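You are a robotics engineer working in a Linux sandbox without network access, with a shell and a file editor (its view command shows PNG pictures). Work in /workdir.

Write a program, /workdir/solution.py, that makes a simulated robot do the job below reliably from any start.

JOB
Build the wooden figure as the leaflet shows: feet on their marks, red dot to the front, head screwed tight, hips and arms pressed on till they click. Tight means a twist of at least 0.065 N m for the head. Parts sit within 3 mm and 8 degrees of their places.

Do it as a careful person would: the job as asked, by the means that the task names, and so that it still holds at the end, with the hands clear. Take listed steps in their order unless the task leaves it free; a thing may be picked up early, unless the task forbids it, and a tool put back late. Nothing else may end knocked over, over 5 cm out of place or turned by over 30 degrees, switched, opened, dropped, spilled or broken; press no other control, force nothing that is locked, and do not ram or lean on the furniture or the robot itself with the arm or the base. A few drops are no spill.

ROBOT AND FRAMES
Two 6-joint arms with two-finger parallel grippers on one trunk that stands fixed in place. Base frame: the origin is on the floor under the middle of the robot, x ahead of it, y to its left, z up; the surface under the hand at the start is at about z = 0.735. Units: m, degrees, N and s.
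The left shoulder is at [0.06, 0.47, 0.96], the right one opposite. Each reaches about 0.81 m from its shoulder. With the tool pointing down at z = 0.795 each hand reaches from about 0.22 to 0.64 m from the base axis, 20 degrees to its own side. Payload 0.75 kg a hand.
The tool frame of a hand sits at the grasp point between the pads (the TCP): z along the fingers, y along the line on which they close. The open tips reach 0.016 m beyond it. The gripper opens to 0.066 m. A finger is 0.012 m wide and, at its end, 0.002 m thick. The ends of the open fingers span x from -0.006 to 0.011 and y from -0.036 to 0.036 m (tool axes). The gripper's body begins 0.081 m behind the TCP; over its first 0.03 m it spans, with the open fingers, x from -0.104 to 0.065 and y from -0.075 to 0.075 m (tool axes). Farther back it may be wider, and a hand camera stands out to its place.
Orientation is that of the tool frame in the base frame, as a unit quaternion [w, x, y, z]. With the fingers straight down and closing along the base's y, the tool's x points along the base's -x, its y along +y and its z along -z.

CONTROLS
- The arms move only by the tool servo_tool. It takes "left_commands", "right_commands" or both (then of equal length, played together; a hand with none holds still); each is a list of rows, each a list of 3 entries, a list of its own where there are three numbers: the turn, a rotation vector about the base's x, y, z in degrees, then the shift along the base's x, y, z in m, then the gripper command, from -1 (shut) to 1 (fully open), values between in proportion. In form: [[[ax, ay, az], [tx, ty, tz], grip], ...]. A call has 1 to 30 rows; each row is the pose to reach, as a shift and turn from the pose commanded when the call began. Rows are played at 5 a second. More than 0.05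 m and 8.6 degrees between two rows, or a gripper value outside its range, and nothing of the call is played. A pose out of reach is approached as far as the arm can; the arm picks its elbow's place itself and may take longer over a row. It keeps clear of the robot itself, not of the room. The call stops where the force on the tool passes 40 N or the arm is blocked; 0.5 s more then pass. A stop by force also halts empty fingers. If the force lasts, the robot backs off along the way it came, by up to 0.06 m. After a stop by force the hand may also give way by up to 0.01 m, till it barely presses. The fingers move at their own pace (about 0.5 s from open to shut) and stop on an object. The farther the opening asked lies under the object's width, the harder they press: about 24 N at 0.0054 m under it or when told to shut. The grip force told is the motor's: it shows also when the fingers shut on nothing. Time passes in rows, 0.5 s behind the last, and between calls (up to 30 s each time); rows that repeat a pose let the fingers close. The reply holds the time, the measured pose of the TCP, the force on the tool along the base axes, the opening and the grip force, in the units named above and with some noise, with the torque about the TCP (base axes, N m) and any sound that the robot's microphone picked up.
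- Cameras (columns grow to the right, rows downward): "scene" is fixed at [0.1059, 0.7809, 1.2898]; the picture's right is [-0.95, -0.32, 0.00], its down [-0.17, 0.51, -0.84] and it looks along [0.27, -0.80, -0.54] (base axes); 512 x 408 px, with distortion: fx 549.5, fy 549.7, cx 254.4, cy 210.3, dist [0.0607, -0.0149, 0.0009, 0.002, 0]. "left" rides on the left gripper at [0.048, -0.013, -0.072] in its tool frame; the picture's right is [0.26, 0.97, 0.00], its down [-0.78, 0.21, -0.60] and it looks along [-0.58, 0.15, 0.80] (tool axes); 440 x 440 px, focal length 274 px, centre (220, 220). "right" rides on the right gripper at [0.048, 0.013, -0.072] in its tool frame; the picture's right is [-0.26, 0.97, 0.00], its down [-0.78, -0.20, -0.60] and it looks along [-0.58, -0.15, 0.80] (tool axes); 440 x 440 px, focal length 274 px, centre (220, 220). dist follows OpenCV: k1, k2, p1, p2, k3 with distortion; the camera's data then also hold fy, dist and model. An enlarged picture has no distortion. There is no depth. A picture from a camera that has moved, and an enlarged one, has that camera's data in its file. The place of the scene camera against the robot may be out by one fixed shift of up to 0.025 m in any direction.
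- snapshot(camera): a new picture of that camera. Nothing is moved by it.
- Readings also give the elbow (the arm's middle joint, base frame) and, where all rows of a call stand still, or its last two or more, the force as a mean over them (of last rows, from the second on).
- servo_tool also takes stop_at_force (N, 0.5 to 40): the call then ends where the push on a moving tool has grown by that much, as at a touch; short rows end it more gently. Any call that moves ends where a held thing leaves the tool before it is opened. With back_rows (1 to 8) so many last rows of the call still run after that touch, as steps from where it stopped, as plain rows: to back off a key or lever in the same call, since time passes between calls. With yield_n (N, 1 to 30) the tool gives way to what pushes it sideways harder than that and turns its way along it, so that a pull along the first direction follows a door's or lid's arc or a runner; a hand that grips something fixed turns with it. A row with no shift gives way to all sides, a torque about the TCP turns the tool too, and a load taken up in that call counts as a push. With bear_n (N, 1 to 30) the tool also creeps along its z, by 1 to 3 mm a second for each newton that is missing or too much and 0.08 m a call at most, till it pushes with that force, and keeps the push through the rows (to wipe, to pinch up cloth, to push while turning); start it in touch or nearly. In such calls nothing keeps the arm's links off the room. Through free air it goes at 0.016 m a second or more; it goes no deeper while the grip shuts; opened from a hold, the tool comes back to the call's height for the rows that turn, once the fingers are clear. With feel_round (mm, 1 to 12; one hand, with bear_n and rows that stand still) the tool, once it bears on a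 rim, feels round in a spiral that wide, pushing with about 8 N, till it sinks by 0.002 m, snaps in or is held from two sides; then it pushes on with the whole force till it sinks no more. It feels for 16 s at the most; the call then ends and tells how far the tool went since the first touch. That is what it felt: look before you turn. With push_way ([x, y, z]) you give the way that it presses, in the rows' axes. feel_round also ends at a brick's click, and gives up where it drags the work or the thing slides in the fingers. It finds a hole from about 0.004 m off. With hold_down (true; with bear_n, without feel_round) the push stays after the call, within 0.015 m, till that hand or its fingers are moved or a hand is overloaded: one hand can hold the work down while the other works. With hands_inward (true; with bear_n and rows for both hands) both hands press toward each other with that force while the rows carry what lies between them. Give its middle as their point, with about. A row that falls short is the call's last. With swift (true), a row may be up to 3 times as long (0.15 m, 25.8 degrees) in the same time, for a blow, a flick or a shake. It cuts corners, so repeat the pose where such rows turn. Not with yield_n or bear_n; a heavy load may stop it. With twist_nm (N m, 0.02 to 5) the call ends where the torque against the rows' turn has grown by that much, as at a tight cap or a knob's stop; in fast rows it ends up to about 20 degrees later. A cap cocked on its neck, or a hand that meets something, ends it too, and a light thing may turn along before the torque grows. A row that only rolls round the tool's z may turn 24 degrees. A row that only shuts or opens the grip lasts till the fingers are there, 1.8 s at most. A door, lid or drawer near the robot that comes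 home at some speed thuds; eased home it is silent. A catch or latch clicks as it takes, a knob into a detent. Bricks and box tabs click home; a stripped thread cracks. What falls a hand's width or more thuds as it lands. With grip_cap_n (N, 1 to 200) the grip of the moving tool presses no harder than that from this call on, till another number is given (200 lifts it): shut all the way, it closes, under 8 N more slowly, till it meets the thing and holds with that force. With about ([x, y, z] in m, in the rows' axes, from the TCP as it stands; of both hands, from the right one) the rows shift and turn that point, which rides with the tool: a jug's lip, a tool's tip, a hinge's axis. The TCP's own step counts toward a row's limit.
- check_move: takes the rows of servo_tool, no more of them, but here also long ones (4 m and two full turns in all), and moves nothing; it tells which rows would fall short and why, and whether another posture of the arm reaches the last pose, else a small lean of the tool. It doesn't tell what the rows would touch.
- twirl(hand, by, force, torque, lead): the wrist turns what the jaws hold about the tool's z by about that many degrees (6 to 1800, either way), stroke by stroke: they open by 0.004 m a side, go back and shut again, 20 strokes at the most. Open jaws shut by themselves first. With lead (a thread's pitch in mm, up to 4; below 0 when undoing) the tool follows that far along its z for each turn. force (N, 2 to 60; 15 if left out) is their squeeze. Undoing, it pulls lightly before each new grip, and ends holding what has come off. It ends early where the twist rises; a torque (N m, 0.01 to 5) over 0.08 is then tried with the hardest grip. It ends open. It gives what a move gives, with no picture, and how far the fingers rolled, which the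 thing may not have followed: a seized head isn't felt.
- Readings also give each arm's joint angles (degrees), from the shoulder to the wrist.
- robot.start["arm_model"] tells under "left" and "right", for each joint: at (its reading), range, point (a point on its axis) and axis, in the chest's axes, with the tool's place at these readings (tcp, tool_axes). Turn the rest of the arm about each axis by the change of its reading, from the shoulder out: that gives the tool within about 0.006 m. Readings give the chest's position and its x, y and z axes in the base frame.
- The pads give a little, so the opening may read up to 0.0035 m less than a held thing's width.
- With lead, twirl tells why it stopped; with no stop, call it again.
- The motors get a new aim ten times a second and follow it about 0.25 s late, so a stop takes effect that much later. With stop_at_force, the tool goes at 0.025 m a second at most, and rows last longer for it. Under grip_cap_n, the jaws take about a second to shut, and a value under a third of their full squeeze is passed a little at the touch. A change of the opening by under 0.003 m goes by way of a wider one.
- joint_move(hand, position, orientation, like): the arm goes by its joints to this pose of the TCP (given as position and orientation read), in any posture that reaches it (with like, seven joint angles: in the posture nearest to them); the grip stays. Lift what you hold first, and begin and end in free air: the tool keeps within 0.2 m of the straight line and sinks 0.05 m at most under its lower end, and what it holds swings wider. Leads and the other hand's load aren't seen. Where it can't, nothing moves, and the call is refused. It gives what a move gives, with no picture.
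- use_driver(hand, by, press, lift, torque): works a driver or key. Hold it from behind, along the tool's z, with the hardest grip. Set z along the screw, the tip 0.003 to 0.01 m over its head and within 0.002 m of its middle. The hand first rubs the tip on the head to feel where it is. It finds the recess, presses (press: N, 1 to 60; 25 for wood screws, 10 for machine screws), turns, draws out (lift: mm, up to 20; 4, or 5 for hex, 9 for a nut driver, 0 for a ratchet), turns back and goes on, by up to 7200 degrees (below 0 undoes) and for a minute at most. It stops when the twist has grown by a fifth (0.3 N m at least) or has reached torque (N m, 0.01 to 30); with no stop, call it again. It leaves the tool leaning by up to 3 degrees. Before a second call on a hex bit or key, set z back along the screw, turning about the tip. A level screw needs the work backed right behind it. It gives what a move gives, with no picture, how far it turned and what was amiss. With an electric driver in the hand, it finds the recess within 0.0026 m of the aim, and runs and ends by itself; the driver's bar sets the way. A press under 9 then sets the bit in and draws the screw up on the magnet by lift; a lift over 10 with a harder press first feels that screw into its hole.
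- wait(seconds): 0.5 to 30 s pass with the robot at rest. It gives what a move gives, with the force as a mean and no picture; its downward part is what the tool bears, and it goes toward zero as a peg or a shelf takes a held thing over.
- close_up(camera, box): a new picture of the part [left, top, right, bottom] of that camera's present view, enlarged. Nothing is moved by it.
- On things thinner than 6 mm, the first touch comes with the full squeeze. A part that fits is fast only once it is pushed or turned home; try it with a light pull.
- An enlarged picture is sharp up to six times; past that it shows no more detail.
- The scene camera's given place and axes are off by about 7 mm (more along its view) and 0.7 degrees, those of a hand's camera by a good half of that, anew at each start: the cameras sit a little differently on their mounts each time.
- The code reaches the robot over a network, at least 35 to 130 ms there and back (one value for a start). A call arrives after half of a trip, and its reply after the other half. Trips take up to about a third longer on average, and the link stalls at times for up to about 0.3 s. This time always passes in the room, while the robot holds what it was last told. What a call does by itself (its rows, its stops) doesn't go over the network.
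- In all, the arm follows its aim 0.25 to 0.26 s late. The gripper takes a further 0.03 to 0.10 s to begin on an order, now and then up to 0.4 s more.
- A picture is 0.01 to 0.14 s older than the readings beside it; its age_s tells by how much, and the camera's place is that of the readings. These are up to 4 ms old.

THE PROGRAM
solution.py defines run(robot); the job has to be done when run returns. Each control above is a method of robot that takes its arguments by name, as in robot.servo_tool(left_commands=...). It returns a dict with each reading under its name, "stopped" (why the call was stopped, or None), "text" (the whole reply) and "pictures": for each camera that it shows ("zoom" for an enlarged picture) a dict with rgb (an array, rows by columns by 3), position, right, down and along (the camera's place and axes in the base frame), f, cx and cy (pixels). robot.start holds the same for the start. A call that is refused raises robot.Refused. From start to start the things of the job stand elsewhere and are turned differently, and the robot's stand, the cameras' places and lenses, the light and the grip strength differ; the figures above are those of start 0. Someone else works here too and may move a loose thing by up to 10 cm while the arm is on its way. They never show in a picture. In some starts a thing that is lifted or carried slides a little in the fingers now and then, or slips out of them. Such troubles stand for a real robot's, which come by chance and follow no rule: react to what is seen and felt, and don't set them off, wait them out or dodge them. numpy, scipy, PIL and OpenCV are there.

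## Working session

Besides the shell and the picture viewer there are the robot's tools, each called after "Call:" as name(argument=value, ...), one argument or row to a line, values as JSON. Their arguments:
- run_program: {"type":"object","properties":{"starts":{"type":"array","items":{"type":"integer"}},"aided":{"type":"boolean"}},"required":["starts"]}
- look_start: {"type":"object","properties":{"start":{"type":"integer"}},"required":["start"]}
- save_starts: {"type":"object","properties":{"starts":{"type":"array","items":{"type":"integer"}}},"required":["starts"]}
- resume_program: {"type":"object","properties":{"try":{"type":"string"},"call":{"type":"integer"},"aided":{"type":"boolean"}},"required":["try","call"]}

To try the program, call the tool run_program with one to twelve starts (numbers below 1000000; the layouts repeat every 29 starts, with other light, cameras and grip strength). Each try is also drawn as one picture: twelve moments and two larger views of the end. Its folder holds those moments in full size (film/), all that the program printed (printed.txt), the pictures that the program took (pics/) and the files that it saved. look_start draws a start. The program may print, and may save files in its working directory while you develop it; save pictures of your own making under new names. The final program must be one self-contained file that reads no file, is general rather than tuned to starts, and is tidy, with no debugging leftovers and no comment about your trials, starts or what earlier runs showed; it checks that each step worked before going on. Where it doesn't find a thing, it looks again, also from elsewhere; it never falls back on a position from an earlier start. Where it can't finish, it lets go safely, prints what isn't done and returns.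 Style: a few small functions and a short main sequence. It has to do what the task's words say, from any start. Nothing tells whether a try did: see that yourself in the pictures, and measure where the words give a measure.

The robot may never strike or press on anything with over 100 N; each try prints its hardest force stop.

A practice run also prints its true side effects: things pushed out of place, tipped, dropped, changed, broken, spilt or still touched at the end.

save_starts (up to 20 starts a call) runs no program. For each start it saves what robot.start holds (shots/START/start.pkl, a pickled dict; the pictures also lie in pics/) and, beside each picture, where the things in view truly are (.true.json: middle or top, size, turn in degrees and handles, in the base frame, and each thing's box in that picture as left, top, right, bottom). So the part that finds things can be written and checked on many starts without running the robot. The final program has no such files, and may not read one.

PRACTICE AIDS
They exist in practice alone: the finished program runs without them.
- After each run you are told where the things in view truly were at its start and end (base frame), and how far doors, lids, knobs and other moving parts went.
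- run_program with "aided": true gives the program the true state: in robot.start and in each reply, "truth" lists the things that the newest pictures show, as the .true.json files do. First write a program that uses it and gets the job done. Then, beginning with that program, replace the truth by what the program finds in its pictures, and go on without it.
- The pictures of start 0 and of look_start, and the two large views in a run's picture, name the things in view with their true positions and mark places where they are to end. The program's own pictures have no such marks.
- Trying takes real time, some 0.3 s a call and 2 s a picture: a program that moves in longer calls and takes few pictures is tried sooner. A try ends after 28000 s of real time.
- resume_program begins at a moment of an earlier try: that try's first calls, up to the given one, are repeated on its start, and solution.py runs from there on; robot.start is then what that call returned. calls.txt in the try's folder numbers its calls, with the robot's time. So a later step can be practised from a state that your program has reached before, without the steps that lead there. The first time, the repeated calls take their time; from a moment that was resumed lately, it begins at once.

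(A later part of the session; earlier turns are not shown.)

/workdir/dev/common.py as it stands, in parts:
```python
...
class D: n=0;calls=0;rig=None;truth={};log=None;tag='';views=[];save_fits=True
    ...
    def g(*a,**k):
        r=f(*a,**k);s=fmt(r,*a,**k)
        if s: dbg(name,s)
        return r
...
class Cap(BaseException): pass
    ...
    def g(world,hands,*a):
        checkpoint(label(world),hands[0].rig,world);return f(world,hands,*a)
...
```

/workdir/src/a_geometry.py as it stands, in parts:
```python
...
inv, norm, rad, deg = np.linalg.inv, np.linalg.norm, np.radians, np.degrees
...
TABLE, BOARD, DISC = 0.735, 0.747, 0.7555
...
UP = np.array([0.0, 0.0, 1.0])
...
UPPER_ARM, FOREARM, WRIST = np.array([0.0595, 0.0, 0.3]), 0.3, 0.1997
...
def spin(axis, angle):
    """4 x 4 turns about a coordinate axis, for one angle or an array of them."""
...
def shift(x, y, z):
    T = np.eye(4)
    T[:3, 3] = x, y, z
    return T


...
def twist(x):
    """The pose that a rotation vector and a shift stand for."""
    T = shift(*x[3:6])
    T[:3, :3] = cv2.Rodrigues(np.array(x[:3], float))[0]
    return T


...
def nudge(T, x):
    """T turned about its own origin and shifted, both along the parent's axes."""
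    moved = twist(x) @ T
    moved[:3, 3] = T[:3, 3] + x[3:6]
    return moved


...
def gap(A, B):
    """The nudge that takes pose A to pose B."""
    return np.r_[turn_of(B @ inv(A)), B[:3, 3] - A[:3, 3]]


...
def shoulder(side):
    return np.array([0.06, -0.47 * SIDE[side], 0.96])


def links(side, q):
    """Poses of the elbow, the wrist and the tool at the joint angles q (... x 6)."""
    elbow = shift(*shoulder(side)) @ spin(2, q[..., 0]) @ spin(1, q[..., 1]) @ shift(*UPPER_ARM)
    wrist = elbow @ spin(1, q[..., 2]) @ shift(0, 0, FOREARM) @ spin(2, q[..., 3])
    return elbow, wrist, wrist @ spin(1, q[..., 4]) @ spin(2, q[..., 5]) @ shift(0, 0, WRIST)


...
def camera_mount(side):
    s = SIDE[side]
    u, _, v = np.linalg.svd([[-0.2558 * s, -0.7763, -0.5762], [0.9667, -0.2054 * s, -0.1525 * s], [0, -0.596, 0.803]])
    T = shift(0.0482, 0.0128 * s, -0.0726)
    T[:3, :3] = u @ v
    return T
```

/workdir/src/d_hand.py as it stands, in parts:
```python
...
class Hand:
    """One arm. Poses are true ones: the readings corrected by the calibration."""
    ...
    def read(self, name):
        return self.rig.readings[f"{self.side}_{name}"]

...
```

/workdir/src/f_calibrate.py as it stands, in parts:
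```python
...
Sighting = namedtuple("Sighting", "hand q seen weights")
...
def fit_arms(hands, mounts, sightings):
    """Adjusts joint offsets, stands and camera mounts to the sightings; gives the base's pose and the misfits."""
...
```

Call:
run_program(
  starts=[44,73,102,0,1,2,3,4],
  aided=true,
)

```text
start 44: the program ran to its end; ended at 80 s after 46 calls; force stops 0; side effects: none; picture: runs/033_start44/film.png
truly, at the start (base frame, m): figure base middle [0.433, -0.027, 0.807], turned 5.0 degrees; shin with foot middle [0.54, 0.231, 0.763], turned 5.0 degrees; thigh middle [0.55, 0.104, 0.775], turned -115.0 degrees; shin with foot middle [0.613, 0.205, 0.763], turned -70.0 degrees; thigh middle [0.597, -0.019, 0.763], turned 127.0 degrees; waist ball middle [0.652, -0.183, 0.742], turned 109.0 degrees; chest piece middle [0.584, -0.223, 0.768], turned -49.0 degrees; neck middle [0.343, -0.142, 0.74], turned 156.0 degrees; hips with spine middle [0.604, 0.031, 0.786], turned -12.0 degrees; head middle [0.506, -0.246, 0.764], turned -90.0 degrees; hanging arm middle [0.454, 0.114, 0.742], turned -171.0 degrees; waving arm middle [0.427, -0.194, 0.742], turned -127.0 degrees; leg parts board middle [0.59, 0.131, 0.751], turned -88.0 degrees; trunk parts board middle [0.56, -0.187, 0.749], turned -90.0 degrees; yellow t-shirt middle [0.552, 0.369, 0.761], its own corners (two of the hem, then the upper outer ends) [[0.57, 0.361, 0.736], [0.536, 0.419, 0.736], [0.514, 0.456, 0.74], [0.619, 0.296, 0.736]], the middle of its top edge [0.552, 0.484, 0.736], 24% lying open
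truly, at the end (base frame, m): figure base middle [0.433, -0.027, 0.807], turned 5.0 degrees; shin with foot middle [0.54, 0.231, 0.763], turned 5.0 degrees; thigh middle [0.55, 0.104, 0.775], turned -115.0 degrees; shin with foot middle [0.613, 0.205, 0.763], turned -70.0 degrees; thigh middle [0.597, -0.019, 0.763], turned 127.0 degrees; waist ball middle [0.652, -0.183, 0.742], turned 109.0 degrees; chest piece middle [0.584, -0.223, 0.768], turned -49.0 degrees; neck middle [0.343, -0.142, 0.74], turned 156.0 degrees; hips with spine middle [0.604, 0.031, 0.786], turned -12.0 degrees; head middle [0.506, -0.246, 0.764], turned -90.0 degrees; hanging arm middle [0.454, 0.114, 0.742], turned -171.0 degrees; waving arm middle [0.427, -0.194, 0.742], turned -127.0 degrees; leg parts board middle [0.59, 0.131, 0.751], turned -88.0 degrees; trunk parts board middle [0.56, -0.187, 0.749], turned -90.0 degrees; leaflet middle [0.791, -0.073, 0.868], turned -91.0 degrees; yellow t-shirt middle [0.552, 0.369, 0.761], its own corners (two of the hem, then the upper outer ends) [[0.57, 0.361, 0.736], [0.536, 0.419, 0.736], [0.514, 0.456, 0.74], [0.619, 0.296, 0.736]], the middle of its top edge [0.552, 0.484, 0.736], 24% lying open
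CAPPED

start 73: the program ran to its end; ended at 84 s after 46 calls; force stops 0; side effects: none; picture: runs/033_start73/film.png
truly, at the start (base frame, m): figure base middle [0.433, -0.027, 0.807], turned 5.0 degrees; shin with foot middle [0.54, 0.231, 0.763], turned 5.0 degrees; thigh middle [0.55, 0.104, 0.775], turned -115.0 degrees; shin with foot middle [0.613, 0.205, 0.763], turned -70.0 degrees; thigh middle [0.597, -0.019, 0.763], turned 127.0 degrees; waist ball middle [0.652, -0.183, 0.742], turned 109.0 degrees; chest piece middle [0.584, -0.223, 0.768], turned -49.0 degrees; neck middle [0.343, -0.142, 0.74], turned 156.0 degrees; hips with spine middle [0.604, 0.031, 0.786], turned -12.0 degrees; head middle [0.506, -0.246, 0.764], turned -90.0 degrees; hanging arm middle [0.454, 0.114, 0.742], turned -171.0 degrees; waving arm middle [0.427, -0.194, 0.742], turned -127.0 degrees; leg parts board middle [0.59, 0.131, 0.751], turned -88.0 degrees; trunk parts board middle [0.56, -0.187, 0.749], turned -90.0 degrees; yellow t-shirt middle [0.552, 0.369, 0.761], its own corners (two of the hem, then the upper outer ends) [[0.57, 0.361, 0.736], [0.536, 0.419, 0.736], [0.514, 0.456, 0.74], [0.619, 0.296, 0.736]], the middle of its top edge [0.552, 0.484, 0.736], 24% lying open
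truly, at the end (base frame, m): figure base middle [0.433, -0.027, 0.807], turned 5.0 degrees; shin with foot middle [0.54, 0.231, 0.763], turned 5.0 degrees; thigh middle [0.55, 0.104, 0.775], turned -115.0 degrees; shin with foot middle [0.613, 0.205, 0.763], turned -70.0 degrees; thigh middle [0.597, -0.019, 0.763], turned 127.0 degrees; waist ball middle [0.652, -0.183, 0.742], turned 109.0 degrees; chest piece middle [0.584, -0.223, 0.768], turned -49.0 degrees; neck middle [0.343, -0.142, 0.74], turned 156.0 degrees; hips with spine middle [0.604, 0.031, 0.786], turned -12.0 degrees; head middle [0.506, -0.246, 0.764], turned -90.0 degrees; hanging arm middle [0.454, 0.114, 0.742], turned -171.0 degrees; waving arm middle [0.427, -0.194, 0.742], turned -127.0 degrees; leg parts board middle [0.59, 0.131, 0.751], turned -88.0 degrees; trunk parts board middle [0.56, -0.187, 0.749], turned -90.0 degrees; leaflet middle [0.791, -0.073, 0.868], turned -91.0 degrees; yellow t-shirt middle [0.552, 0.369, 0.761], its own corners (two of the hem, then the upper outer ends) [[0.57, 0.361, 0.736], [0.536, 0.419, 0.736], [0.514, 0.456, 0.74], [0.619, 0.296, 0.736]], the middle of its top edge [0.552, 0.484, 0.736], 24% lying open
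CAPPED

start 102: the program ran to its end; ended at 89 s after 47 calls; force stops 0; side effects: none; picture: runs/033_start102/film.png
truly, at the start (base frame, m): figure base middle [0.433, -0.027, 0.807], turned 5.0 degrees; shin with foot middle [0.54, 0.231, 0.763], turned 5.0 degrees; thigh middle [0.55, 0.104, 0.775], turned -115.0 degrees; shin with foot middle [0.613, 0.205, 0.763], turned -70.0 degrees; thigh middle [0.597, -0.019, 0.763], turned 127.0 degrees; waist ball middle [0.652, -0.183, 0.742], turned 109.0 degrees; chest piece middle [0.584, -0.223, 0.768], turned -49.0 degrees; neck middle [0.343, -0.142, 0.74], turned 156.0 degrees; hips with spine middle [0.604, 0.031, 0.786], turned -12.0 degrees; head middle [0.506, -0.246, 0.764], turned -90.0 degrees; hanging arm middle [0.454, 0.114, 0.742], turned -171.0 degrees; waving arm middle [0.427, -0.194, 0.742], turned -127.0 degrees; trunk parts board middle [0.56, -0.187, 0.749], turned -90.0 degrees
truly, at the end (base frame, m): figure base middle [0.433, -0.027, 0.807], turned 5.0 degrees; shin with foot middle [0.54, 0.231, 0.763], turned 5.0 degrees; thigh middle [0.55, 0.104, 0.775], turned -115.0 degrees; shin with foot middle [0.613, 0.205, 0.763], turned -70.0 degrees; thigh middle [0.597, -0.019, 0.763], turned 127.0 degrees; waist ball middle [0.652, -0.183, 0.742], turned 109.0 degrees; chest piece middle [0.584, -0.223, 0.768], turned -49.0 degrees; neck middle [0.343, -0.142, 0.74], turned 156.0 degrees; hips with spine middle [0.604, 0.031, 0.786], turned -12.0 degrees; head middle [0.506, -0.246, 0.764], turned -90.0 degrees; hanging arm middle [0.454, 0.114, 0.742], turned -171.0 degrees; waving arm middle [0.427, -0.194, 0.742], turned -127.0 degrees; leg parts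 board middle [0.59, 0.131, 0.751], turned -88.0 degrees; yellow t-shirt middle [0.552, 0.369, 0.761], its own corners (two of the hem, then the upper outer ends) [[0.57, 0.361, 0.736], [0.536, 0.419, 0.736], [0.514, 0.456, 0.74], [0.619, 0.296, 0.736]], the middle of its top edge [0.552, 0.484, 0.736], 24% lying open; trunk parts board middle [0.56, -0.187, 0.749], turned -90.0 degrees
CAPPED

start 0: the program ran to its end; ended at 85 s after 44 calls; force stops 0; side effects: none; picture: runs/033_start0/film.png
truly, at the start (base frame, m): figure base middle [0.326, 0.131, 0.807], turned -83.0 degrees; shin with foot middle [0.509, 0.153, 0.763], turned -77.0 degrees; thigh middle [0.514, 0.248, 0.763], turned -67.0 degrees; shin with foot middle [0.318, 0.376, 0.763], turned -110.0 degrees; thigh middle [0.516, 0.373, 0.763], turned -170.0 degrees; waist ball middle [0.201, 0.212, 0.742], turned 123.0 degrees; chest piece middle [0.435, 0.061, 0.756], turned 104.0 degrees; neck middle [0.278, -0.106, 0.74], turned 76.0 degrees; hips with spine middle [0.537, -0.024, 0.774], turned 94.0 degrees; head middle [0.374, -0.087, 0.764], turned -90.0 degrees; hanging arm middle [0.294, 0.271, 0.742], turned -175.0 degrees; waving arm middle [0.247, -0.027, 0.742], turned -138.0 degrees; trunk parts board middle [0.41, -0.037, 0.749], turned -90.0 degrees; leg parts board middle [0.41, 0.285, 0.751], turned -90.0 degrees; leaflet middle [0.642, 0.127, 0.868], turned -90.0 degrees; yellow t-shirt middle [0.402, 0.519, 0.761], its own corners (two of the hem, then the upper outer ends) [[0.42, 0.511, 0.736], [0.386, 0.57, 0.736], [0.364, 0.606, 0.74], [0.469, 0.446, 0.736]], the middle of its top edge [0.402, 0.634, 0.736], 24% lying open
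truly, at the end (base frame, m): figure base middle [0.326, 0.131, 0.807], turned -83.0 degrees; shin with foot middle [0.509, 0.153, 0.763], turned -77.0 degrees; thigh middle [0.514, 0.248, 0.763], turned -67.0 degrees; shin with foot middle [0.318, 0.376, 0.763], turned -110.0 degrees; thigh middle [0.516, 0.373, 0.763], turned -170.0 degrees; waist ball middle [0.201, 0.212, 0.742], turned 123.0 degrees; chest piece middle [0.435, 0.061, 0.756], turned 104.0 degrees; neck middle [0.278, -0.106, 0.74], turned 76.0 degrees; hips with spine middle [0.537, -0.024, 0.774], turned 94.0 degrees; head middle [0.374, -0.087, 0.764], turned -90.0 degrees; hanging arm middle [0.294, 0.271, 0.742], turned -175.0 degrees; waving arm middle [0.247, -0.027, 0.742], turned -138.0 degrees; trunk parts board middle [0.41, -0.037, 0.749], turned -90.0 degrees; leg parts board middle [0.41, 0.285, 0.751], turned -90.0 degrees; leaflet middle [0.642, 0.127, 0.868], turned -90.0 degrees
CAPPED

start 1: the program ran to its end; ended at 93 s after 45 calls; force stops 0; side effects: none; picture: runs/033_start1/film.png
truly, at the start (base frame, m): figure base middle [0.361, 0.087, 0.807], turned -90.0 degrees; shin with foot middle [0.25, 0.01, 0.763], turned 39.0 degrees; thigh middle [0.498, 0.183, 0.744], turned -170.0 degrees; shin with foot middle [0.5, 0.044, 0.763], turned -58.0 degrees; thigh middle [0.244, 0.182, 0.763], turned 180.0 degrees; waist ball middle [0.515, -0.192, 0.742], turned 179.0 degrees; chest piece middle [0.463, -0.043, 0.768], turned 157.0 degrees; neck middle [0.465, 0.09, 0.74], turned -36.0 degrees; hips with spine middle [0.456, -0.18, 0.786], turned 180.0 degrees; head middle [0.424, -0.137, 0.764], turned -90.0 degrees; hanging arm middle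 [0.325, 0.236, 0.742], turned -158.0 degrees; waving arm middle [0.333, -0.082, 0.742], turned -96.0 degrees; leg parts board middle [0.46, 0.266, 0.751], turned -99.0 degrees; trunk parts board middle [0.46, -0.087, 0.749], turned -90.0 degrees; leaflet middle [0.679, 0.087, 0.868], turned -86.0 degrees; yellow t-shirt middle [0.452, 0.469, 0.761], its own corners (two of the hem, then the upper outer ends) [[0.47, 0.461, 0.736], [0.436, 0.519, 0.736], [0.414, 0.556, 0.74], [0.519, 0.396, 0.736]], the middle of its top edge [0.452, 0.584, 0.736], 24% lying open
truly, at the end (base frame, m): figure base middle [0.361, 0.087, 0.807], turned -90.0 degrees; shin with foot middle [0.25, 0.01, 0.763], turned 39.0 degrees; thigh middle [0.498, 0.183, 0.744], turned -170.0 degrees; shin with foot middle [0.5, 0.044, 0.763], turned -58.0 degrees; thigh middle [0.244, 0.182, 0.763], turned 180.0 degrees; waist ball middle [0.515, -0.192, 0.742], turned 179.0 degrees; chest piece middle [0.463, -0.043, 0.768], turned 157.0 degrees; neck middle [0.465, 0.09, 0.74], turned -36.0 degrees; hips with spine middle [0.456, -0.18, 0.786], turned 180.0 degrees; head middle [0.424, -0.137, 0.764], turned -90.0 degrees; hanging arm middle [0.325, 0.236, 0.742], turned -158.0 degrees; waving arm middle [0.333, -0.082, 0.742], turned -96.0 degrees; leg parts board middle [0.46, 0.266, 0.751], turned -99.0 degrees; yellow t-shirt middle [0.452, 0.469, 0.761], its own corners (two of the hem, then the upper outer ends) [[0.47, 0.461, 0.736], [0.436, 0.519, 0.736], [0.414, 0.556, 0.74], [0.519, 0.396, 0.736]], the middle of its top edge [0.452, 0.584, 0.736], 24% lying open; trunk parts board middle [0.46, -0.087, 0.749], turned -90.0 degrees; leaflet middle [0.679, 0.087, 0.868], turned -86.0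 degrees
CAPPED

start 2: the program ran to its end; ended at 81 s after 44 calls; force stops 0; side effects: none; picture: runs/033_start2/film.png
truly, at the start (base frame, m): figure base middle [0.422, 0.091, 0.807], turned -88.0 degrees; shin with foot middle [0.443, 0.265, 0.775], turned -104.0 degrees; thigh middle [0.52, 0.129, 0.763], turned -163.0 degrees; shin with foot middle [0.53, 0.047, 0.763], turned 118.0 degrees; thigh middle [0.452, 0.34, 0.763], turned -113.0 degrees; waist ball middle [0.24, -0.083, 0.742], turned -110.0 degrees; chest piece middle [0.329, -0.172, 0.756], turned 11.0 degrees; neck middle [0.323, 0.157, 0.74], turned 47.0 degrees; hips with spine middle [0.514, -0.023, 0.798], turned 9.0 degrees; head middle [0.438, -0.148, 0.764], turned -28.0 degrees; hanging arm middle [0.293, 0.25, 0.742], turned -159.0 degrees; waving arm middle [0.324, -0.081, 0.742], turned -113.0 degrees; trunk parts board middle [0.475, -0.082, 0.749], turned -93.0 degrees; leg parts board middle [0.449, 0.232, 0.751], turned -81.0 degrees; leaflet middle [0.673, 0.032, 0.868], turned -90.0 degrees
truly, at the end (base frame, m): figure base middle [0.422, 0.091, 0.807], turned -88.0 degrees; shin with foot middle [0.443, 0.265, 0.775], turned -104.0 degrees; thigh middle [0.52, 0.129, 0.763], turned -163.0 degrees; shin with foot middle [0.53, 0.047, 0.763], turned 118.0 degrees; thigh middle [0.452, 0.34, 0.763], turned -113.0 degrees; waist ball middle [0.24, -0.083, 0.742], turned -110.0 degrees; chest piece middle [0.329, -0.172, 0.756], turned 11.0 degrees; neck middle [0.323, 0.157, 0.74], turned 47.0 degrees; hips with spine middle [0.514, -0.023, 0.798], turned 9.0 degrees; head middle [0.438, -0.148, 0.764], turned -28.0 degrees; hanging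 arm middle [0.293, 0.25, 0.742], turned -159.0 degrees; waving arm middle [0.324, -0.081, 0.742], turned -113.0 degrees; leg parts board middle [0.449, 0.232, 0.751], turned -81.0 degrees; yellow t-shirt middle [0.452, 0.469, 0.761], its own corners (two of the hem, then the upper outer ends) [[0.47, 0.461, 0.736], [0.436, 0.519, 0.736], [0.414, 0.556, 0.74], [0.519, 0.396, 0.736]], the middle of its top edge [0.452, 0.584, 0.736], 24% lying open; trunk parts board middle [0.475, -0.082, 0.749], turned -93.0 degrees; leaflet middle [0.673, 0.032, 0.868], turned -90.0 degrees
CAPPED

start 3: the program ran to its end; ended at 93 s after 47 calls; force stops 0; side effects: none; picture: runs/033_start3/film.png
truly, at the start (base frame, m): figure base middle [0.34, 0.122, 0.807], turned -89.0 degrees; shin with foot middle [0.346, 0.269, 0.775], turned -68.0 degrees; thigh middle [0.486, 0.194, 0.763], turned 43.0 degrees; shin with foot middle [0.42, 0.196, 0.743], turned -79.0 degrees; thigh middle [0.235, 0.144, 0.763], turned -87.0 degrees; waist ball middle [0.528, 0.01, 0.742], turned 128.0 degrees; chest piece middle [0.47, -0.104, 0.768], turned -19.0 degrees; hips with spine middle [0.456, 0.121, 0.786], turned -88.0 degrees; head middle [0.4, -0.103, 0.764], turned -86.0 degrees; hanging arm middle [0.263, 0.311, 0.742], turned -157.0 degrees; waving arm middle [0.258, -0.045, 0.742], turned -121.0 degrees; trunk parts board middle [0.433, -0.051, 0.749], turned -86.0 degrees; leg parts board middle [0.406, 0.298, 0.751], turned -80.0 degrees; yellow t-shirt middle [0.402, 0.519, 0.761], its own corners (two of the hem, then the upper outer ends) [[0.42, 0.511, 0.736], [0.386, 0.57, 0.736], [0.364, 0.606, 0.74], [0.468, 0.446, 0.736]], the middle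 of its top edge [0.402, 0.634, 0.736], 24% lying open; leaflet middle [0.642, 0.109, 0.868], turned -90.0 degrees
truly, at the end (base frame, m): figure base middle [0.34, 0.122, 0.807], turned -89.0 degrees; shin with foot middle [0.346, 0.269, 0.775], turned -68.0 degrees; thigh middle [0.486, 0.194, 0.763], turned 43.0 degrees; shin with foot middle [0.42, 0.196, 0.743], turned -79.0 degrees; thigh middle [0.235, 0.144, 0.763], turned -87.0 degrees; waist ball middle [0.528, 0.01, 0.742], turned 128.0 degrees; chest piece middle [0.47, -0.104, 0.768], turned -19.0 degrees; neck middle [0.248, 0.22, 0.74], turned -95.0 degrees; hips with spine middle [0.456, 0.121, 0.786], turned -88.0 degrees; head middle [0.4, -0.103, 0.764], turned -86.0 degrees; hanging arm middle [0.263, 0.311, 0.742], turned -157.0 degrees; waving arm middle [0.258, -0.045, 0.742], turned -121.0 degrees; leg parts board middle [0.406, 0.298, 0.751], turned -80.0 degrees; leaflet middle [0.642, 0.109, 0.868], turned -90.0 degrees; yellow t-shirt middle [0.402, 0.519, 0.761], its own corners (two of the hem, then the upper outer ends) [[0.42, 0.511, 0.736], [0.386, 0.57, 0.736], [0.364, 0.606, 0.74], [0.468, 0.446, 0.736]], the middle of its top edge [0.402, 0.634, 0.736], 24% lying open; trunk parts board middle [0.433, -0.051, 0.749], turned -86.0 degrees
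CAPPED

start 4: the program ran to its end; ended at 84 s after 46 calls; force stops 0; side effects: none; picture: runs/033_start4/film.png
truly, at the start (base frame, m): figure base middle [0.501, 0.085, 0.807], turned 88.0 degrees; shin with foot middle [0.569, 0.266, 0.743], turned 9.0 degrees; thigh middle [0.509, 0.337, 0.763], turned -115.0 degrees; shin with foot middle [0.292, 0.138, 0.763], turned 152.0 degrees; thigh middle [0.402, 0.047, 0.763], turned 162.0 degrees; waist ball middle [0.4, 0.129, 0.742], turned -10.0 degrees; chest piece middle [0.337, 0.051, 0.756], turned 81.0 degrees; neck middle [0.347, -0.161, 0.74], turned -40.0 degrees; hips with spine middle [0.511, -0.124, 0.798], turned -87.0 degrees; head middle [0.419, -0.127, 0.764], turned -170.0 degrees; hanging arm middle [0.308, 0.27, 0.742], turned -173.0 degrees; waving arm middle [0.323, -0.078, 0.742], turned -132.0 degrees; leg parts board middle [0.45, 0.231, 0.751], turned -88.0 degrees; yellow t-shirt middle [0.452, 0.469, 0.761], its own corners (two of the hem, then the upper outer ends) [[0.47, 0.461, 0.736], [0.436, 0.519, 0.736], [0.414, 0.556, 0.74], [0.519, 0.396, 0.736]], the middle of its top edge [0.452, 0.584, 0.736], 24% lying open; trunk parts board middle [0.469, -0.084, 0.749], turned -87.0 degrees; leaflet middle [0.689, 0.047, 0.868], turned -89.0 degrees
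truly, at the end (base frame, m): figure base middle [0.501, 0.085, 0.807], turned 88.0 degrees; shin with foot middle [0.569, 0.266, 0.743], turned 9.0 degrees; thigh middle [0.509, 0.337, 0.763], turned -115.0 degrees; shin with foot middle [0.292, 0.138, 0.763], turned 152.0 degrees; thigh middle [0.402, 0.047, 0.763], turned 162.0 degrees; waist ball middle [0.4, 0.129, 0.742], turned -10.0 degrees; chest piece middle [0.337, 0.051, 0.756], turned 81.0 degrees; neck middle [0.347, -0.161, 0.74], turned -40.0 degrees; hips with spine middle [0.511, -0.124, 0.798], turned -87.0 degrees; head middle [0.419, -0.127, 0.764], turned -170.0 degrees; hanging arm middle [0.308, 0.27, 0.742], turned -173.0 degrees; waving arm middle [0.323, -0.078, 0.742], turned -132.0 degrees; leg parts board middle [0.45, 0.231, 0.751], turned -88.0 degrees; yellow t-shirt middle [0.452, 0.469, 0.761], its own corners (two of the hem, then the upper outer ends) [[0.47, 0.461, 0.736], [0.436, 0.519, 0.736], [0.414, 0.556, 0.74], [0.519, 0.396, 0.736]], the middle of its top edge [0.452, 0.584, 0.736], 24% lying open; leaflet middle [0.689, 0.047, 0.868], turned -89.0 degrees; trunk parts board middle [0.469, -0.084, 0.749], turned -87.0 degrees
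CAPPED
```

```bash
cd /workdir && cat > tmp/c1.py <<'EOF'
import sys,pickle,glob
src=''.join(open(f).read() for f in sorted(glob.glob('/workdir/src/*.py')))
exec(src)
np.set_printoptions(precision=2,suppress=True,linewidth=220)
MM=np.array([57.2958]*3+[1000]*3)
class H:
    def __init__(s,side): s.side=side;s.offsets=np.zeros(6);s.stand=np.eye(4);s.mount=camera_mount(side)
    tool_at=Hand.tool_at
def load(d):
    A,M=pickle.load(open(d+'/cal.pkl','rb'));hands=[H('left'),H('right')]
    S=[Sighting(hands[a[0]=='right'],a[1],a[2],a[3]) for a in A];t=[a[5] for a in A if a[5]][-1]
    B=shift(*t[0][:2],DISC)@spin(2,rad(t[1]+180));return hands,[m[1:] for m in M],S,B,A
if __name__=='__main__':
  for d in sys.argv[1:]:
    hands,M,S,B,A=load('runs/'+d)
    base,mis=fit_arms(hands,M,S)
    print(d,np.round(mis).astype(int),'base err',gap(B,base)*MM)
    for h,m in zip(hands,M): print('  ',h.side,deg(h.offsets),'stand',gap(shift(*shoulder(h.side)),h.stand@shift(*shoulder(h.side)))*MM,'cam0',gap(camera_mount(h.side),m[0])*MM,'cam',gap(m[0],h.mount)*MM)
EOF
python3 tmp/c1.py $(ls runs | grep 033_)
```

```text
033_start0 [5 5 6 5 5 6 7 5 6 7 5 5 4 4 5 5 5 6] base err [0.   0.   4.52 1.95 0.14 0.  ]
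   left [-1.93  0.08 -0.08  4.22 -1.5   1.29] stand [ 0.    0.01 -0.   -1.02 -0.03 -0.08] cam0 [-0.22  0.28  0.24  2.57 -0.97  3.42] cam [ 0.01  0.02 -0.   -0.08 -0.07  0.31]
   right [-0.5   0.02 -0.03  0.52  0.66 -0.85] stand [ 0.   -0.   -0.    0.3   0.11  0.04] cam0 [-0.04  0.18  0.1  -3.5   2.32  0.12] cam [ 0.02 -0.   -0.    0.04 -0.14  0.23]
033_start1 [1 1 2 1 1 1 1 1 1 1 1 1 1 1 0 1 2 1] base err [ 0.    0.   -0.    0.87 -0.67  0.  ]
   left [ 0.1  -0.01  0.27 -0.21 -0.92  3.45] stand [ 0.01 -0.15  0.   -0.62 -0.73  0.1 ] cam0 [-0.23  0.18  0.23 -0.79 -1.97  5.69] cam [-0.25 -0.21 -0.08  0.23 -0.39  0.18]
   right [ 1.    0.16 -0.07 -2.97 -0.21 -1.88] stand [ 0.01 -0.01  0.    0.61  0.83  0.12] cam0 [-0.15 -0.05  0.33  2.28 -0.17 -4.99] cam [-0.06 -0.5  -0.03  0.7  -0.09  0.16]
033_start102 [1 1 1 1 1 1 1 1 2 3 3 3 3 3 3 1 1 1] base err [0.   0.   1.48 8.31 8.21 0.  ]
   left [ 1.63 -0.13  0.04 -1.47  0.48  2.74] stand [-0.   -0.    0.   -0.38  0.67 -0.21] cam0 [-0.05  0.19 -0.1  -2.04  4.6  -0.29] cam [ 0.04  0.03  0.   -0.05  0.01  0.2 ]
   right [-3.05 -0.44 -0.57 10.17 -1.57 -2.02] stand [ 0.02  0.01 -0.    0.32 -0.9  -0.06] cam0 [ 0.13  0.07  0.    0.76 -2.55 -5.29] cam [-0.02 -0.06 -0.01 -0.16 -0.06  0.62]
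033_start2 [1 1 1 1 1 1 1 1 1 1 1 0 1 1 0 1 1 1] base err [ 0.    0.   -0.33  1.17  2.97  0.  ]
   left [-0.77  0.04  0.58  3.02 -0.9  -1.08] stand [ 0.08 -0.22 -0.   -0.11 -0.12  0.62] cam0 [ 0.19  0.12 -0.37 -2.32  1.47 -0.73] cam [-0.05 -0.03 -0.01  0.12 -0.07 -0.17]
   right [-0.35 -0.02 -0.34  1.66 -0.04  1.2 ] stand [ 0.02  0.03 -0.    0.11  0.12 -0.71] cam0 [ 0.1   0.14 -0.01 -0.98 -4.36 -1.4 ] cam [-0.29 -0.23 -0.13  0.29 -0.55  0.23]
033_start3 [0 0 1 0 1 1 0 1 1 1 1 1 1 2 0 1 0 1] base err [ 0.    0.   -0.11  0.85 -0.88  0.  ]
   left [-1.26  0.15 -0.13  2.46 -1.15  0.4 ] stand [-0.   -0.01 -0.   -0.21 -0.33 -0.17] cam0 [ 0.19  0.16 -0.14  3.57 -5.03 -2.8 ] cam [ 0.16 -0.19  0.1   0.35  0.31 -0.1 ]
   right [-0.86 -0.11 -0.07  1.67  0.94 -2.75] stand [ 0.04 -0.03 -0.    0.22  0.33 -1.19] cam0 [ 0.12  0.22 -0.19 -3.27 -3.12  4.96] cam [-0.13 -0.2  -0.06  0.22 -0.23  0.24]
033_start4 [6 6 4 5 4 5 6 5 7 6 5 4 5 5 4 5 5 5] base err [0.   0.   4.86 4.58 4.59 0.  ]
   left [-1.32 -0.13  0.    4.12 -1.5   1.64] stand [ 0.01 -0.   -0.   -0.96  0.14 -0.03] cam0 [-0.24  0.1   0.2   7.73 -2.21 -3.07] cam [-0.02 -0.03  0.    0.03 -0.07 -0.36]
   right [ 1.11  0.28 -0.4  -2.37 -1.68 -0.04] stand [ 0.    0.    0.    0.35  0.44 -0.12] cam0 [-0.01  0.15  0.29 -5.07  0.46  0.89] cam [ 0.02 -0.   -0.   -0.18 -0.19  0.82]
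033_start44 [1 2 2 1 2 2 1 2 2 3 4 3 3 4 4 1 2 2] base err [0.   0.   1.44 8.19 7.35 0.  ]
   left [ 1.57 -0.22  0.08 -1.44  0.48  2.4 ] stand [ 0.01 -0.02  0.   -0.14  0.51  0.03] cam0 [-0.07  0.2  -0.04  3.43 -3.94  0.7 ] cam [-0.11 -0.    0.01  0.15  0.08 -0.35]
   right [-3.02 -0.54 -0.43 10.11 -1.52 -2.09] stand [ 0.01  0.01 -0.    0.4  -0.65 -0.01] cam0 [-0.02  0.13 -0.1  -4.31 -1.08  5.3 ] cam [-0.02 -0.04 -0.01 -0.13 -0.01  0.46]
033_start73 [1 1 1 1 1 1 1 1 3 1 3 1 2 3 2 1 0 0] base err [0.   0.   0.82 7.76 7.77 0.  ]
   left [ 1.47 -0.17 -0.   -1.43  0.41  2.92] stand [-0.03 -0.    0.   -0.25  2.36 -0.9 ] cam0 [ 0.12  0.21 -0.03  1.48 -4.77  0.58] cam [ 0.2   0.08  0.07 -0.08  0.35  0.05]
   right [-3.01 -0.41 -0.56 10.18 -1.65 -1.92] stand [ 0.1   0.08 -0.    0.31 -2.35 -0.85] cam0 [ 0.21  0.16 -0.06 -3.45 -3.76 -1.96] cam [ 0.08  0.13 -0.02 -0.24  0.01  0.42]
```

```bash
cd /workdir && cat > tmp/c2.py <<'EOF'
exec(open('/workdir/tmp/c1.py').read().split("if __name__")[0])
import time
LS=least_squares
def v0(f,x,**k): return LS(f,x,**k)
def v1(f,x,**k): k['max_nfev']=100;return LS(f,x,**k)
def v2(f,x,**k):
    r=LS(f,x,method='lm',max_nfev=5*40);return LS(f,r.x,**k)
def v3(f,x,**k):
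    r=LS(f,x+1e-9,max_nfev=4,x_scale=30);return LS(f,r.x,**k)
for d in sys.argv[1:]:
    print(d)
    for v in (v0,v1,v2):
        R=[]
        def least_squares(*a,**k): R.append(v(*a,**k));return R[-1]
        hands,M,S,B,A=load('runs/'+d);t=time.time()
        base,mis=fit_arms(hands,M,S)
        print(' ',v.__name__,f'{time.time()-t:.1f}s nfev {R[0].nfev} cost {R[0].cost:.1f}',np.round(mis).astype(int),'base err',(gap(B,base)*MM)[2:5],*[deg(h.offsets) for h in hands])
EOF
python3 tmp/c2.py $(ls runs | grep 033_)
```

```text
033_start0
  v0 1.0s nfev 12 cost 154.6 [5 5 6 5 5 6 7 5 6 7 5 5 4 4 5 5 5 6] base err [4.52 1.95 0.14] [-1.93  0.08 -0.08  4.22 -1.5   1.29] [-0.5   0.02 -0.03  0.52  0.66 -0.85]
  v1 2.0s nfev 19 cost 10.7 [1 1 1 1 0 1 1 1 1 1 1 1 0 2 1 1 1 1] base err [-0.35  2.52 -1.54] [-2.01  0.15 -0.38  4.24 -1.31  2.15] [-0.59  0.03 -0.03  0.48  0.78 -0.31]
  v2 1.0s nfev 6 cost 10.7 [1 1 1 1 0 1 1 1 1 1 1 1 0 2 1 1 1 1] base err [-0.35  2.52 -1.54] [-2.01  0.15 -0.38  4.24 -1.31  2.15] [-0.59  0.03 -0.03  0.48  0.78 -0.31]
033_start1
  v0 1.0s nfev 12 cost 11.8 [1 1 2 1 1 1 1 1 1 1 1 1 1 1 0 1 2 1] base err [-0.    0.87 -0.67] [ 0.1  -0.01  0.27 -0.21 -0.92  3.45] [ 1.    0.16 -0.07 -2.97 -0.21 -1.88]
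  v1 1.1s nfev 15 cost 10.3 [0 1 2 1 1 1 0 1 1 0 0 1 1 1 0 1 2 1] base err [ 0.24  1.   -1.05] [ 0.    0.02  0.25 -0.21 -0.91  3.47] [ 0.92  0.11 -0.08 -2.96 -0.21 -2.02]
  v2 0.7s nfev 5 cost 10.3 [0 1 2 1 1 1 0 1 1 0 0 1 1 1 0 1 2 1] base err [ 0.24  1.   -1.05] [ 0.    0.02  0.25 -0.21 -0.91  3.47] [ 0.92  0.11 -0.08 -2.96 -0.21 -2.02]
033_start102
  v0 0.8s nfev 12 cost 36.3 [1 1 1 1 1 1 1 1 2 3 3 3 3 3 3 1 1 1] base err [1.48 8.31 8.21] [ 1.63 -0.13  0.04 -1.47  0.48  2.74] [-3.05 -0.44 -0.57 10.17 -1.57 -2.02]
  v1 1.3s nfev 18 cost 26.5 [0 1 1 1 1 1 1 1 3 2 2 1 2 2 2 1 1 1] base err [0.88 6.86 8.52] [ 1.41 -0.13 -0.01 -1.48  0.51  2.75] [-2.87 -0.3  -0.7  10.17 -1.58 -1.76]
  v2 1.0s nfev 5 cost 26.5 [0 1 1 1 1 1 1 1 3 2 2 1 2 2 2 1 1 1] base err [0.88 6.86 8.52] [ 1.41 -0.13 -0.01 -1.48  0.51  2.75] [-2.87 -0.3  -0.7  10.17 -1.58 -1.76]
033_start2
  v0 1.1s nfev 12 cost 10.5 [1 1 1 1 1 1 1 1 1 1 1 0 1 1 0 1 1 1] base err [-0.33  1.17  2.97] [-0.77  0.04  0.58  3.02 -0.9  -1.08] [-0.35 -0.02 -0.34  1.66 -0.04  1.2 ]
  v1 1.0s nfev 13 cost 10.5 [1 1 1 1 1 1 1 1 1 1 1 0 1 1 0 1 1 1] base err [-0.33  1.17  2.97] [-0.77  0.04  0.58  3.02 -0.9  -1.08] [-0.35 -0.02 -0.34  1.66 -0.04  1.2 ]
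  v2 1.1s nfev 4 cost 10.5 [1 1 1 1 1 1 1 1 1 1 1 0 1 1 0 1 1 1] base err [-0.33  1.17  2.97] [-0.77  0.04  0.58  3.02 -0.9  -1.08] [-0.35 -0.02 -0.34  1.66 -0.04  1.2 ]
033_start3
  v0 0.9s nfev 12 cost 7.2 [0 0 1 0 1 1 0 1 1 1 1 1 1 2 0 1 0 1] base err [-0.11  0.85 -0.88] [-1.26  0.15 -0.13  2.46 -1.15  0.4 ] [-0.86 -0.11 -0.07  1.67  0.94 -2.75]
  v1 1.1s nfev 16 cost 7.2 [0 0 1 0 1 1 0 1 1 1 1 1 1 2 0 1 0 1] base err [-0.11  0.85 -0.88] [-1.26  0.15 -0.13  2.46 -1.15  0.4 ] [-0.86 -0.11 -0.07  1.67  0.94 -2.75]
  v2 0.6s nfev 3 cost 7.2 [0 0 1 0 1 1 0 1 1 1 1 1 1 2 0 1 0 1] base err [-0.11  0.85 -0.88] [-1.26  0.15 -0.13  2.46 -1.15  0.4 ] [-0.86 -0.11 -0.07  1.67  0.94 -2.75]
033_start4
  v0 0.9s nfev 12 cost 146.7 [6 6 4 5 4 5 6 5 7 6 5 4 5 5 4 5 5 5] base err [4.86 4.58 4.59] [-1.32 -0.13  0.    4.12 -1.5   1.64] [ 1.11  0.28 -0.4  -2.37 -1.68 -0.04]
  v1 1.6s nfev 19 cost 6.3 [1 1 1 0 1 1 1 1 1 0 1 0 0 0 0 0 1 1] base err [0.16 6.35 0.52] [-1.52  0.07 -0.09  4.21 -1.83  2.31] [ 0.78  0.34 -0.59 -2.29 -1.31  0.33]
  v2 0.7s nfev 3 cost 6.3 [1 1 1 0 1 1 1 1 1 0 1 0 0 0 0 0 1 1] base err [0.16 6.35 0.52] [-1.52  0.07 -0.09  4.21 -1.83  2.31] [ 0.78  0.34 -0.59 -2.29 -1.31  0.33]
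033_start44
  v0 1.0s nfev 12 cost 51.2 [1 2 2 1 2 2 1 2 2 3 4 3 3 4 4 1 2 2] base err [1.44 8.19 7.35] [ 1.57 -0.22  0.08 -1.44  0.48  2.4 ] [-3.02 -0.54 -0.43 10.11 -1.52 -2.09]
  v1 1.3s nfev 17 cost 28.8 [0 1 1 1 1 1 1 1 3 1 3 1 2 2 2 1 1 0] base err [0.65 7.05 7.49] [ 1.34 -0.2   0.13 -1.42  0.27  2.76] [-2.89 -0.38 -0.57 10.1  -1.6  -1.71]
  v2 0.9s nfev 5 cost 28.8 [0 1 1 1 1 1 1 1 3 1 3 1 2 2 2 1 1 0] base err [0.65 7.05 7.49] [ 1.34 -0.2   0.13 -1.42  0.27  2.76] [-2.89 -0.38 -0.57 10.1  -1.6  -1.71]
033_start73
  v0 1.0s nfev 12 cost 30.3 [1 1 1 1 1 1 1 1 3 1 3 1 2 3 2 1 0 0] base err [0.82 7.76 7.77] [ 1.47 -0.17 -0.   -1.43  0.41  2.92] [-3.01 -0.41 -0.56 10.18 -1.65 -1.92]
  v1 1.2s nfev 15 cost 30.2 [0 1 0 1 1 1 1 1 3 1 3 1 2 3 2 1 0 0] base err [0.8  7.49 7.64] [ 1.41 -0.16 -0.01 -1.43  0.41  2.87] [-3.   -0.39 -0.58 10.18 -1.65 -1.91]
  v2 1.3s nfev 6 cost 30.2 [0 1 0 1 1 1 1 1 3 1 3 1 2 3 2 1 0 0] base err [0.8  7.49 7.64] [ 1.41 -0.16 -0.01 -1.43  0.41  2.87] [-3.   -0.39 -0.58 10.18 -1.65 -1.91]
```

```bash
cd /workdir && cat > tmp/c3.py <<'EOF'
exec(open('/workdir/tmp/c1.py').read().split("if __name__")[0])
def model(side,q,p):
    # p: dict of terms
    q=q.copy();g=lambda k,n=1:p.get(k,np.zeros(n))
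    e,w,t=links(side,q)
    # gravity levers
    sh=shoulder(side);com=(t@np.r_[0,0,-0.12,1])[:3]
    ax2=spin(2,q[0])[:3,1];ax4=w[:3,2];ax5=w[:3,1]
    tq=lambda o,a,c:np.cross(c-o,-UP)@a
    lev=np.array([0,tq(sh,ax2,com)+tq(sh,ax2,e[:3,3])+tq(sh,ax2,w[:3,3]),tq(e[:3,3],ax2,com)+0.5*tq(e[:3,3],ax2,w[:3,3]),tq(w[:3,3],ax4,com)*5,tq(w[:3,3],ax5,com)*5,0])
    d=g('off',6)+g('sag',6)*lev+g('gain',6)*(q-[0,0.5,1.2,0,1.3,0])+g('play',6)*np.tanh(lev*20)
    q=q+d;L=g('len',4)
    E=shift(*sh)@twist(g('stand',6))@spin(2,q[0])@spin(0,g('ax',5)[0])@spin(1,q[1])@spin(2,g('roll')[0])@spin(0,g('ax',5)[1])@shift(*(UPPER_ARM+[L[0],0,L[1]]))
    W=E@spin(1,q[2])@spin(0,g('ax',5)[2])@shift(0,0,FOREARM+L[2])@spin(2,q[3])
    return W@spin(0,g('ax',5)[3])@spin(1,q[4])@spin(0,g('ax',5)[4])@spin(2,q[5])@shift(0,0,WRIST+L[3])
PR=dict(off=rad([5]*6),stand=np.r_[.002,.002,.0001,.002,.002,.002],roll=rad([3]),sag=rad([2]*6),gain=np.array([.03]*6),play=rad([2]*6),len=np.array([.005]*4),ax=rad([1]*5),bigstand=None)
def fit1(S,mount,B,terms,wide=False):
    pr={k:PR[k] for k in terms}
    if wide: pr['stand']=np.r_[.02,.02,.0001,.02,.02,.02]
    n=sum(len(v) for v in pr.values())
    def un(x):
        p={};i=0
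        for k,v in pr.items(): p[k]=x[i:i+len(v)]*v;i+=len(v)
        return p,nudge(mount[0],x[n:n+6]*.003),nudge(B,np.r_[0,0,x[-3]*.005,x[-2:]*.0003,0])
    def res(x):
        p,m,b=un(x)
        return np.r_[np.ravel([s.weights@gap(b,model(s.hand.side,s.q,p)@m@s.seen) for s in S]),x[:n],0.7*mount[1]@x[n:n+6]*.003,x[-3:]]
    r=least_squares(res,np.zeros(n+9),method='lm');return r,un(r.x)
if __name__=='__main__':
  for d in sys.argv[1:]:
    hands,M,S,B,A=load('runs/'+d)
    for h,m in zip(hands,M):
        s=[x for x in S if x.hand is h];print(d,h.side,len(s))
        for T,w in [([],0),([],1),(['roll'],0),(['sag'],0),(['gain'],0),(['play'],0),(['len'],0),(['ax'],0)]:
            r,(p,mm,b)=fit1(s,m,B,['off','stand']+T,w)
            print(f'   {T} {w} cost {r.cost:.1f} off',deg(p['off']),(p['stand']*MM if not T else p[T[0]]*(1000 if T[0]=='len' else 57.3)))
EOF
python3 tmp/c3.py 033_start44 033_start73 033_start4 033_start0
```

```text
033_start44 left 11
   [] 0 cost 4.5 off [ 0.53 -0.18  0.1  -1.43  0.29  2.74] [-0.02 -0.02  0.   -0.28  0.8  -0.33]
   [] 1 cost 3.9 off [ 0.42  0.34  0.06 -1.44  0.22  2.68] [-0.38 -0.32  0.    0.34  1.97 -0.38]
   ['roll'] 0 cost 4.3 off [ 0.63 -0.18  0.11 -1.4   0.28  2.73] [-0.11]
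   ['sag'] 0 cost 4.3 off [ 0.54 -0.09 -0.13 -1.45  0.24  2.74] [ 0.   -0.03  0.47 -0.35  0.01  0.  ]
   ['gain'] 0 cost 3.5 off [ 0.87 -0.33  0.25 -1.48  0.3   2.82] [0.31 0.12 0.07 0.2  0.09 0.02]
   ['play'] 0 cost 4.4 off [ 0.54 -0.13  0.08 -1.43  0.28  2.74] [ 0.   -0.02  0.01 -0.03 -0.02  0.  ]
   ['len'] 0 cost 4.4 off [ 0.53 -0.16  0.06 -1.42  0.32  2.76] [-0.01  0.17  0.18 -0.23]
   ['ax'] 0 cost 4.1 off [ 0.25 -0.18  0.14 -1.4   0.24  2.74] [-0.   -0.21 -0.18 -0.02 -0.1 ]
033_start44 right 7
   [] 0 cost 37.1 off [-3.03 -0.5  -0.58 10.12 -1.4  -1.55] [ 0.1   0.1  -0.   -6.97 -8.19 -1.4 ]
   [] 1 cost 13.8 off [-3.45  0.57 -0.55  9.93 -1.83 -2.04] [  1.21  -0.02  -0.   -11.52  -8.49  -0.88]
   ['roll'] 0 cost 36.9 off [-3.14 -0.5  -0.58 10.08 -1.4  -1.52] [0.14]
   ['sag'] 0 cost 33.3 off [-3.02 -1.45  0.91 10.1  -1.62 -1.53] [ 0.    0.43 -1.85 -0.21 -0.65  0.  ]
   ['gain'] 0 cost 25.0 off [-4.01 -1.82  1.56 10.25 -2.11 -1.66] [ 1.    0.17 -0.58  0.66 -0.25  0.34]
   ['play'] 0 cost 33.0 off [-2.94 -0.73 -0.07  9.98 -1.42 -1.39] [ 0.   -0.12 -0.01  0.1  -0.26  0.  ]
   ['len'] 0 cost 25.3 off [-3.04 -0.43 -0.16 10.08 -2.06 -1.53] [-1.   -4.76 -5.04 -3.28]
   ['ax'] 0 cost 31.3 off [-1.89 -0.5  -0.44  9.49 -1.63 -1.05] [ 0.28  0.36  1.22 -0.48 -0.07]
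033_start73 left 11
   [] 0 cost 4.2 off [ 0.54 -0.15 -0.03 -1.43  0.41  2.86] [-0.03 -0.01  0.   -0.13  0.75 -0.97]
   [] 1 cost 3.0 off [ 0.45  0.43 -0.06 -1.43  0.32  2.86] [-0.49 -0.32  0.    0.41  1.97 -1.44]
   ['roll'] 0 cost 4.1 off [ 0.62 -0.14 -0.03 -1.4   0.41  2.86] [-0.09]
   ['sag'] 0 cost 3.2 off [ 0.55 -0.29  0.18 -1.44  0.3   2.86] [ 0.    0.05 -0.01 -0.38 -0.53  0.  ]
   ['gain'] 0 cost 3.2 off [ 0.48 -0.1   0.03 -1.45  0.31  2.87] [-0.08  0.15  0.16  0.12  0.21  0.04]
   ['play'] 0 cost 3.8 off [ 0.55 -0.11 -0.02 -1.43  0.48  2.85] [ 0.   -0.02 -0.   -0.02 -0.14  0.  ]
   ['len'] 0 cost 3.5 off [ 0.55 -0.18  0.09 -1.43  0.28  2.85] [-0.06 -0.04 -0.64  0.99]
   ['ax'] 0 cost 3.7 off [ 0.37 -0.15 -0.02 -1.46  0.41  2.78] [-0.08 -0.07 -0.2   0.21 -0.17]
033_start73 right 7
   [] 0 cost 40.8 off [-3.12 -0.48 -0.62 10.19 -1.43 -1.74] [ 0.09  0.11 -0.   -7.35 -8.1  -1.52]
   [] 1 cost 18.2 off [-3.7   0.36 -0.63 10.04 -1.78 -2.22] [  0.99   0.05  -0.   -12.98  -7.11  -1.22]
   ['roll'] 0 cost 40.8 off [-3.19 -0.48 -0.62 10.16 -1.42 -1.73] [0.08]
   ['sag'] 0 cost 38.0 off [-3.11 -1.33  0.85 10.18 -1.57 -1.72] [ 0.    0.41 -2.14 -0.06 -0.5   0.  ]
   ['gain'] 0 cost 28.7 off [-4.24 -1.94  1.69 10.33 -2.19 -1.86] [ 1.15 -0.02 -0.77  0.73 -0.41  0.33]
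   ['play'] 0 cost 37.7 off [-3.04 -0.68 -0.16 10.05 -1.4  -1.6 ] [ 0.   -0.11 -0.03  0.14 -0.22  0.  ]
   ['len'] 0 cost 29.2 off [-3.13 -0.41 -0.24 10.15 -2.03 -1.75] [-1.04 -5.1  -4.67 -3.45]
   ['ax'] 0 cost 32.9 off [-1.73 -0.49 -0.4   9.52 -1.74 -1.18] [ 0.25  0.46  1.43 -0.47 -0.04]
033_start4 left 11
   [] 0 cost 5.8 off [-1.94  0.01 -0.04  4.2  -1.81  2.29] [-0.01  0.01 -0.   -3.16  1.65 -0.33]
   [] 1 cost 3.6 off [-1.58  0.12 -0.08  4.22 -1.84  2.37] [-0.1  -0.02 -0.   -5.98 -0.7  -0.49]
   ['roll'] 0 cost 5.8 off [-2.01  0.02 -0.05  4.19 -1.81  2.29] [0.08]
   ['sag'] 0 cost 5.5 off [-1.94 -0.3   0.09  4.21 -1.79  2.28] [ 0.    0.16 -0.08  0.17  0.2   0.  ]
   ['gain'] 0 cost 4.5 off [-1.76 -0.49  0.52  4.19 -1.83  2.25] [ 0.28  0.1  -0.17 -0.04 -0.14 -0.03]
   ['play'] 0 cost 5.6 off [-1.95 -0.04  0.03  4.21 -1.81  2.27] [ 0.   -0.01  0.    0.01 -0.04  0.  ]
   ['len'] 0 cost 5.3 off [-1.94  0.05 -0.05  4.21 -1.85  2.29] [-0.15 -0.88 -0.92 -0.97]
   ['ax'] 0 cost 5.3 off [-2.01 -0.04  0.    4.05 -1.81  2.18] [-0.06  0.04 -0.1   0.22 -0.23]
033_start4 right 7
   [] 0 cost 3.1 off [ 1.12  0.19 -0.38 -2.27 -1.32  0.43] [-0.02 -0.02  0.   -2.25 -1.38 -0.68]
   [] 1 cost 0.9 off [ 0.6   0.38 -0.61 -2.28 -1.27  0.39] [ 0.06 -0.13  0.   -8.07  1.67 -1.92]
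   ['roll'] 0 cost 3.1 off [ 1.12  0.19 -0.38 -2.27 -1.32  0.44] [-0.01]
   ['sag'] 0 cost 2.8 off [ 1.12 -0.22 -0.19 -2.28 -1.34  0.43] [ 0.    0.19  0.09  0.16 -0.21  0.  ]
   ['gain'] 0 cost 2.7 off [ 1.09 -0.09  0.02 -2.26 -1.42  0.42] [ 0.03 -0.12 -0.16 -0.04  0.03 -0.04]
   ['play'] 0 cost 2.8 off [ 1.1   0.08 -0.2  -2.24 -0.92  0.38] [ 0.    0.01 -0.03  0.03 -0.46  0.  ]
   ['len'] 0 cost 2.3 off [ 1.12  0.23 -0.41 -2.29 -1.42  0.4 ] [-0.24 -1.82 -1.03 -0.53]
   ['ax'] 0 cost 3.0 off [ 1.14  0.18 -0.36 -2.18 -1.34  0.46] [-0.25  0.09 -0.02  0.05 -0.07]
033_start0 left 11
   [] 0 cost 7.5 off [-2.04  0.15 -0.37  4.24 -1.31  2.11] [-0.02  0.15 -0.   -2.49  1.09 -0.36]
   [] 1 cost 4.1 off [-1.65 -0.07 -0.49  4.28 -1.16  2.19] [ 0.07  0.38 -0.   -4.63 -0.65 -0.83]
   ['roll'] 0 cost 7.5 off [-2.04  0.15 -0.37  4.24 -1.31  2.12] [0.]
   ['sag'] 0 cost 5.2 off [-2.03  0.02 -0.35  4.21 -1.33  2.1 ] [ 0.    0.05  0.34  0.35 -0.61  0.  ]
   ['gain'] 0 cost 4.4 off [-2.03  0.15 -0.2   4.21 -1.34  2.1 ] [ 0.01  0.07  0.04 -0.11  0.21  0.07]
   ['play'] 0 cost 5.4 off [-2.01  0.1  -0.25  4.21 -1.33  2.12] [ 0.    0.02 -0.04  0.03 -0.08  0.  ]
   ['len'] 0 cost 5.9 off [-2.04  0.12 -0.26  4.24 -1.38  2.06] [-0.17 -1.2  -0.05  0.08]
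   ['ax'] 0 cost 7.2 off [-2.05  0.15 -0.38  4.22 -1.3   2.13] [-0.06 -0.05  0.01 -0.03 -0.07]
033_start0 right 7
   [] 0 cost 3.8 off [-0.32  0.05 -0.05  0.48  0.78 -0.32] [ 0.04 -0.03 -0.    0.43  0.62 -0.36]
   [] 1 cost 2.2 off [-0.23  1.02 -0.15  0.48  0.6  -0.25] [ 0.78 -0.41 -0.    0.77 -0.84 -0.64]
   ['roll'] 0 cost 3.8 off [-0.3   0.05 -0.05  0.49  0.78 -0.32] [-0.02]
   ['sag'] 0 cost 2.6 off [-0.33  0.31 -0.05  0.47  0.62 -0.32] [ 0.   -0.11 -0.01 -0.81 -0.62  0.  ]
   ['gain'] 0 cost 2.7 off [-0.41  0.18 -0.15  0.47  0.72 -0.3 ] [ 0.06  0.17  0.24  0.29  0.25 -0.  ]
   ['play'] 0 cost 3.4 off [-0.33  0.09 -0.03  0.48  0.79 -0.33] [ 0.    0.01 -0.01 -0.08 -0.16  0.  ]
   ['len'] 0 cost 3.3 off [-0.33 -0.04  0.01  0.47  0.77 -0.31] [0.07 0.4  0.78 1.38]
   ['ax'] 0 cost 3.2 off [ 0.06  0.06 -0.05  0.41  0.75 -0.31] [ 0.1   0.16  0.36 -0.08  0.12]
```

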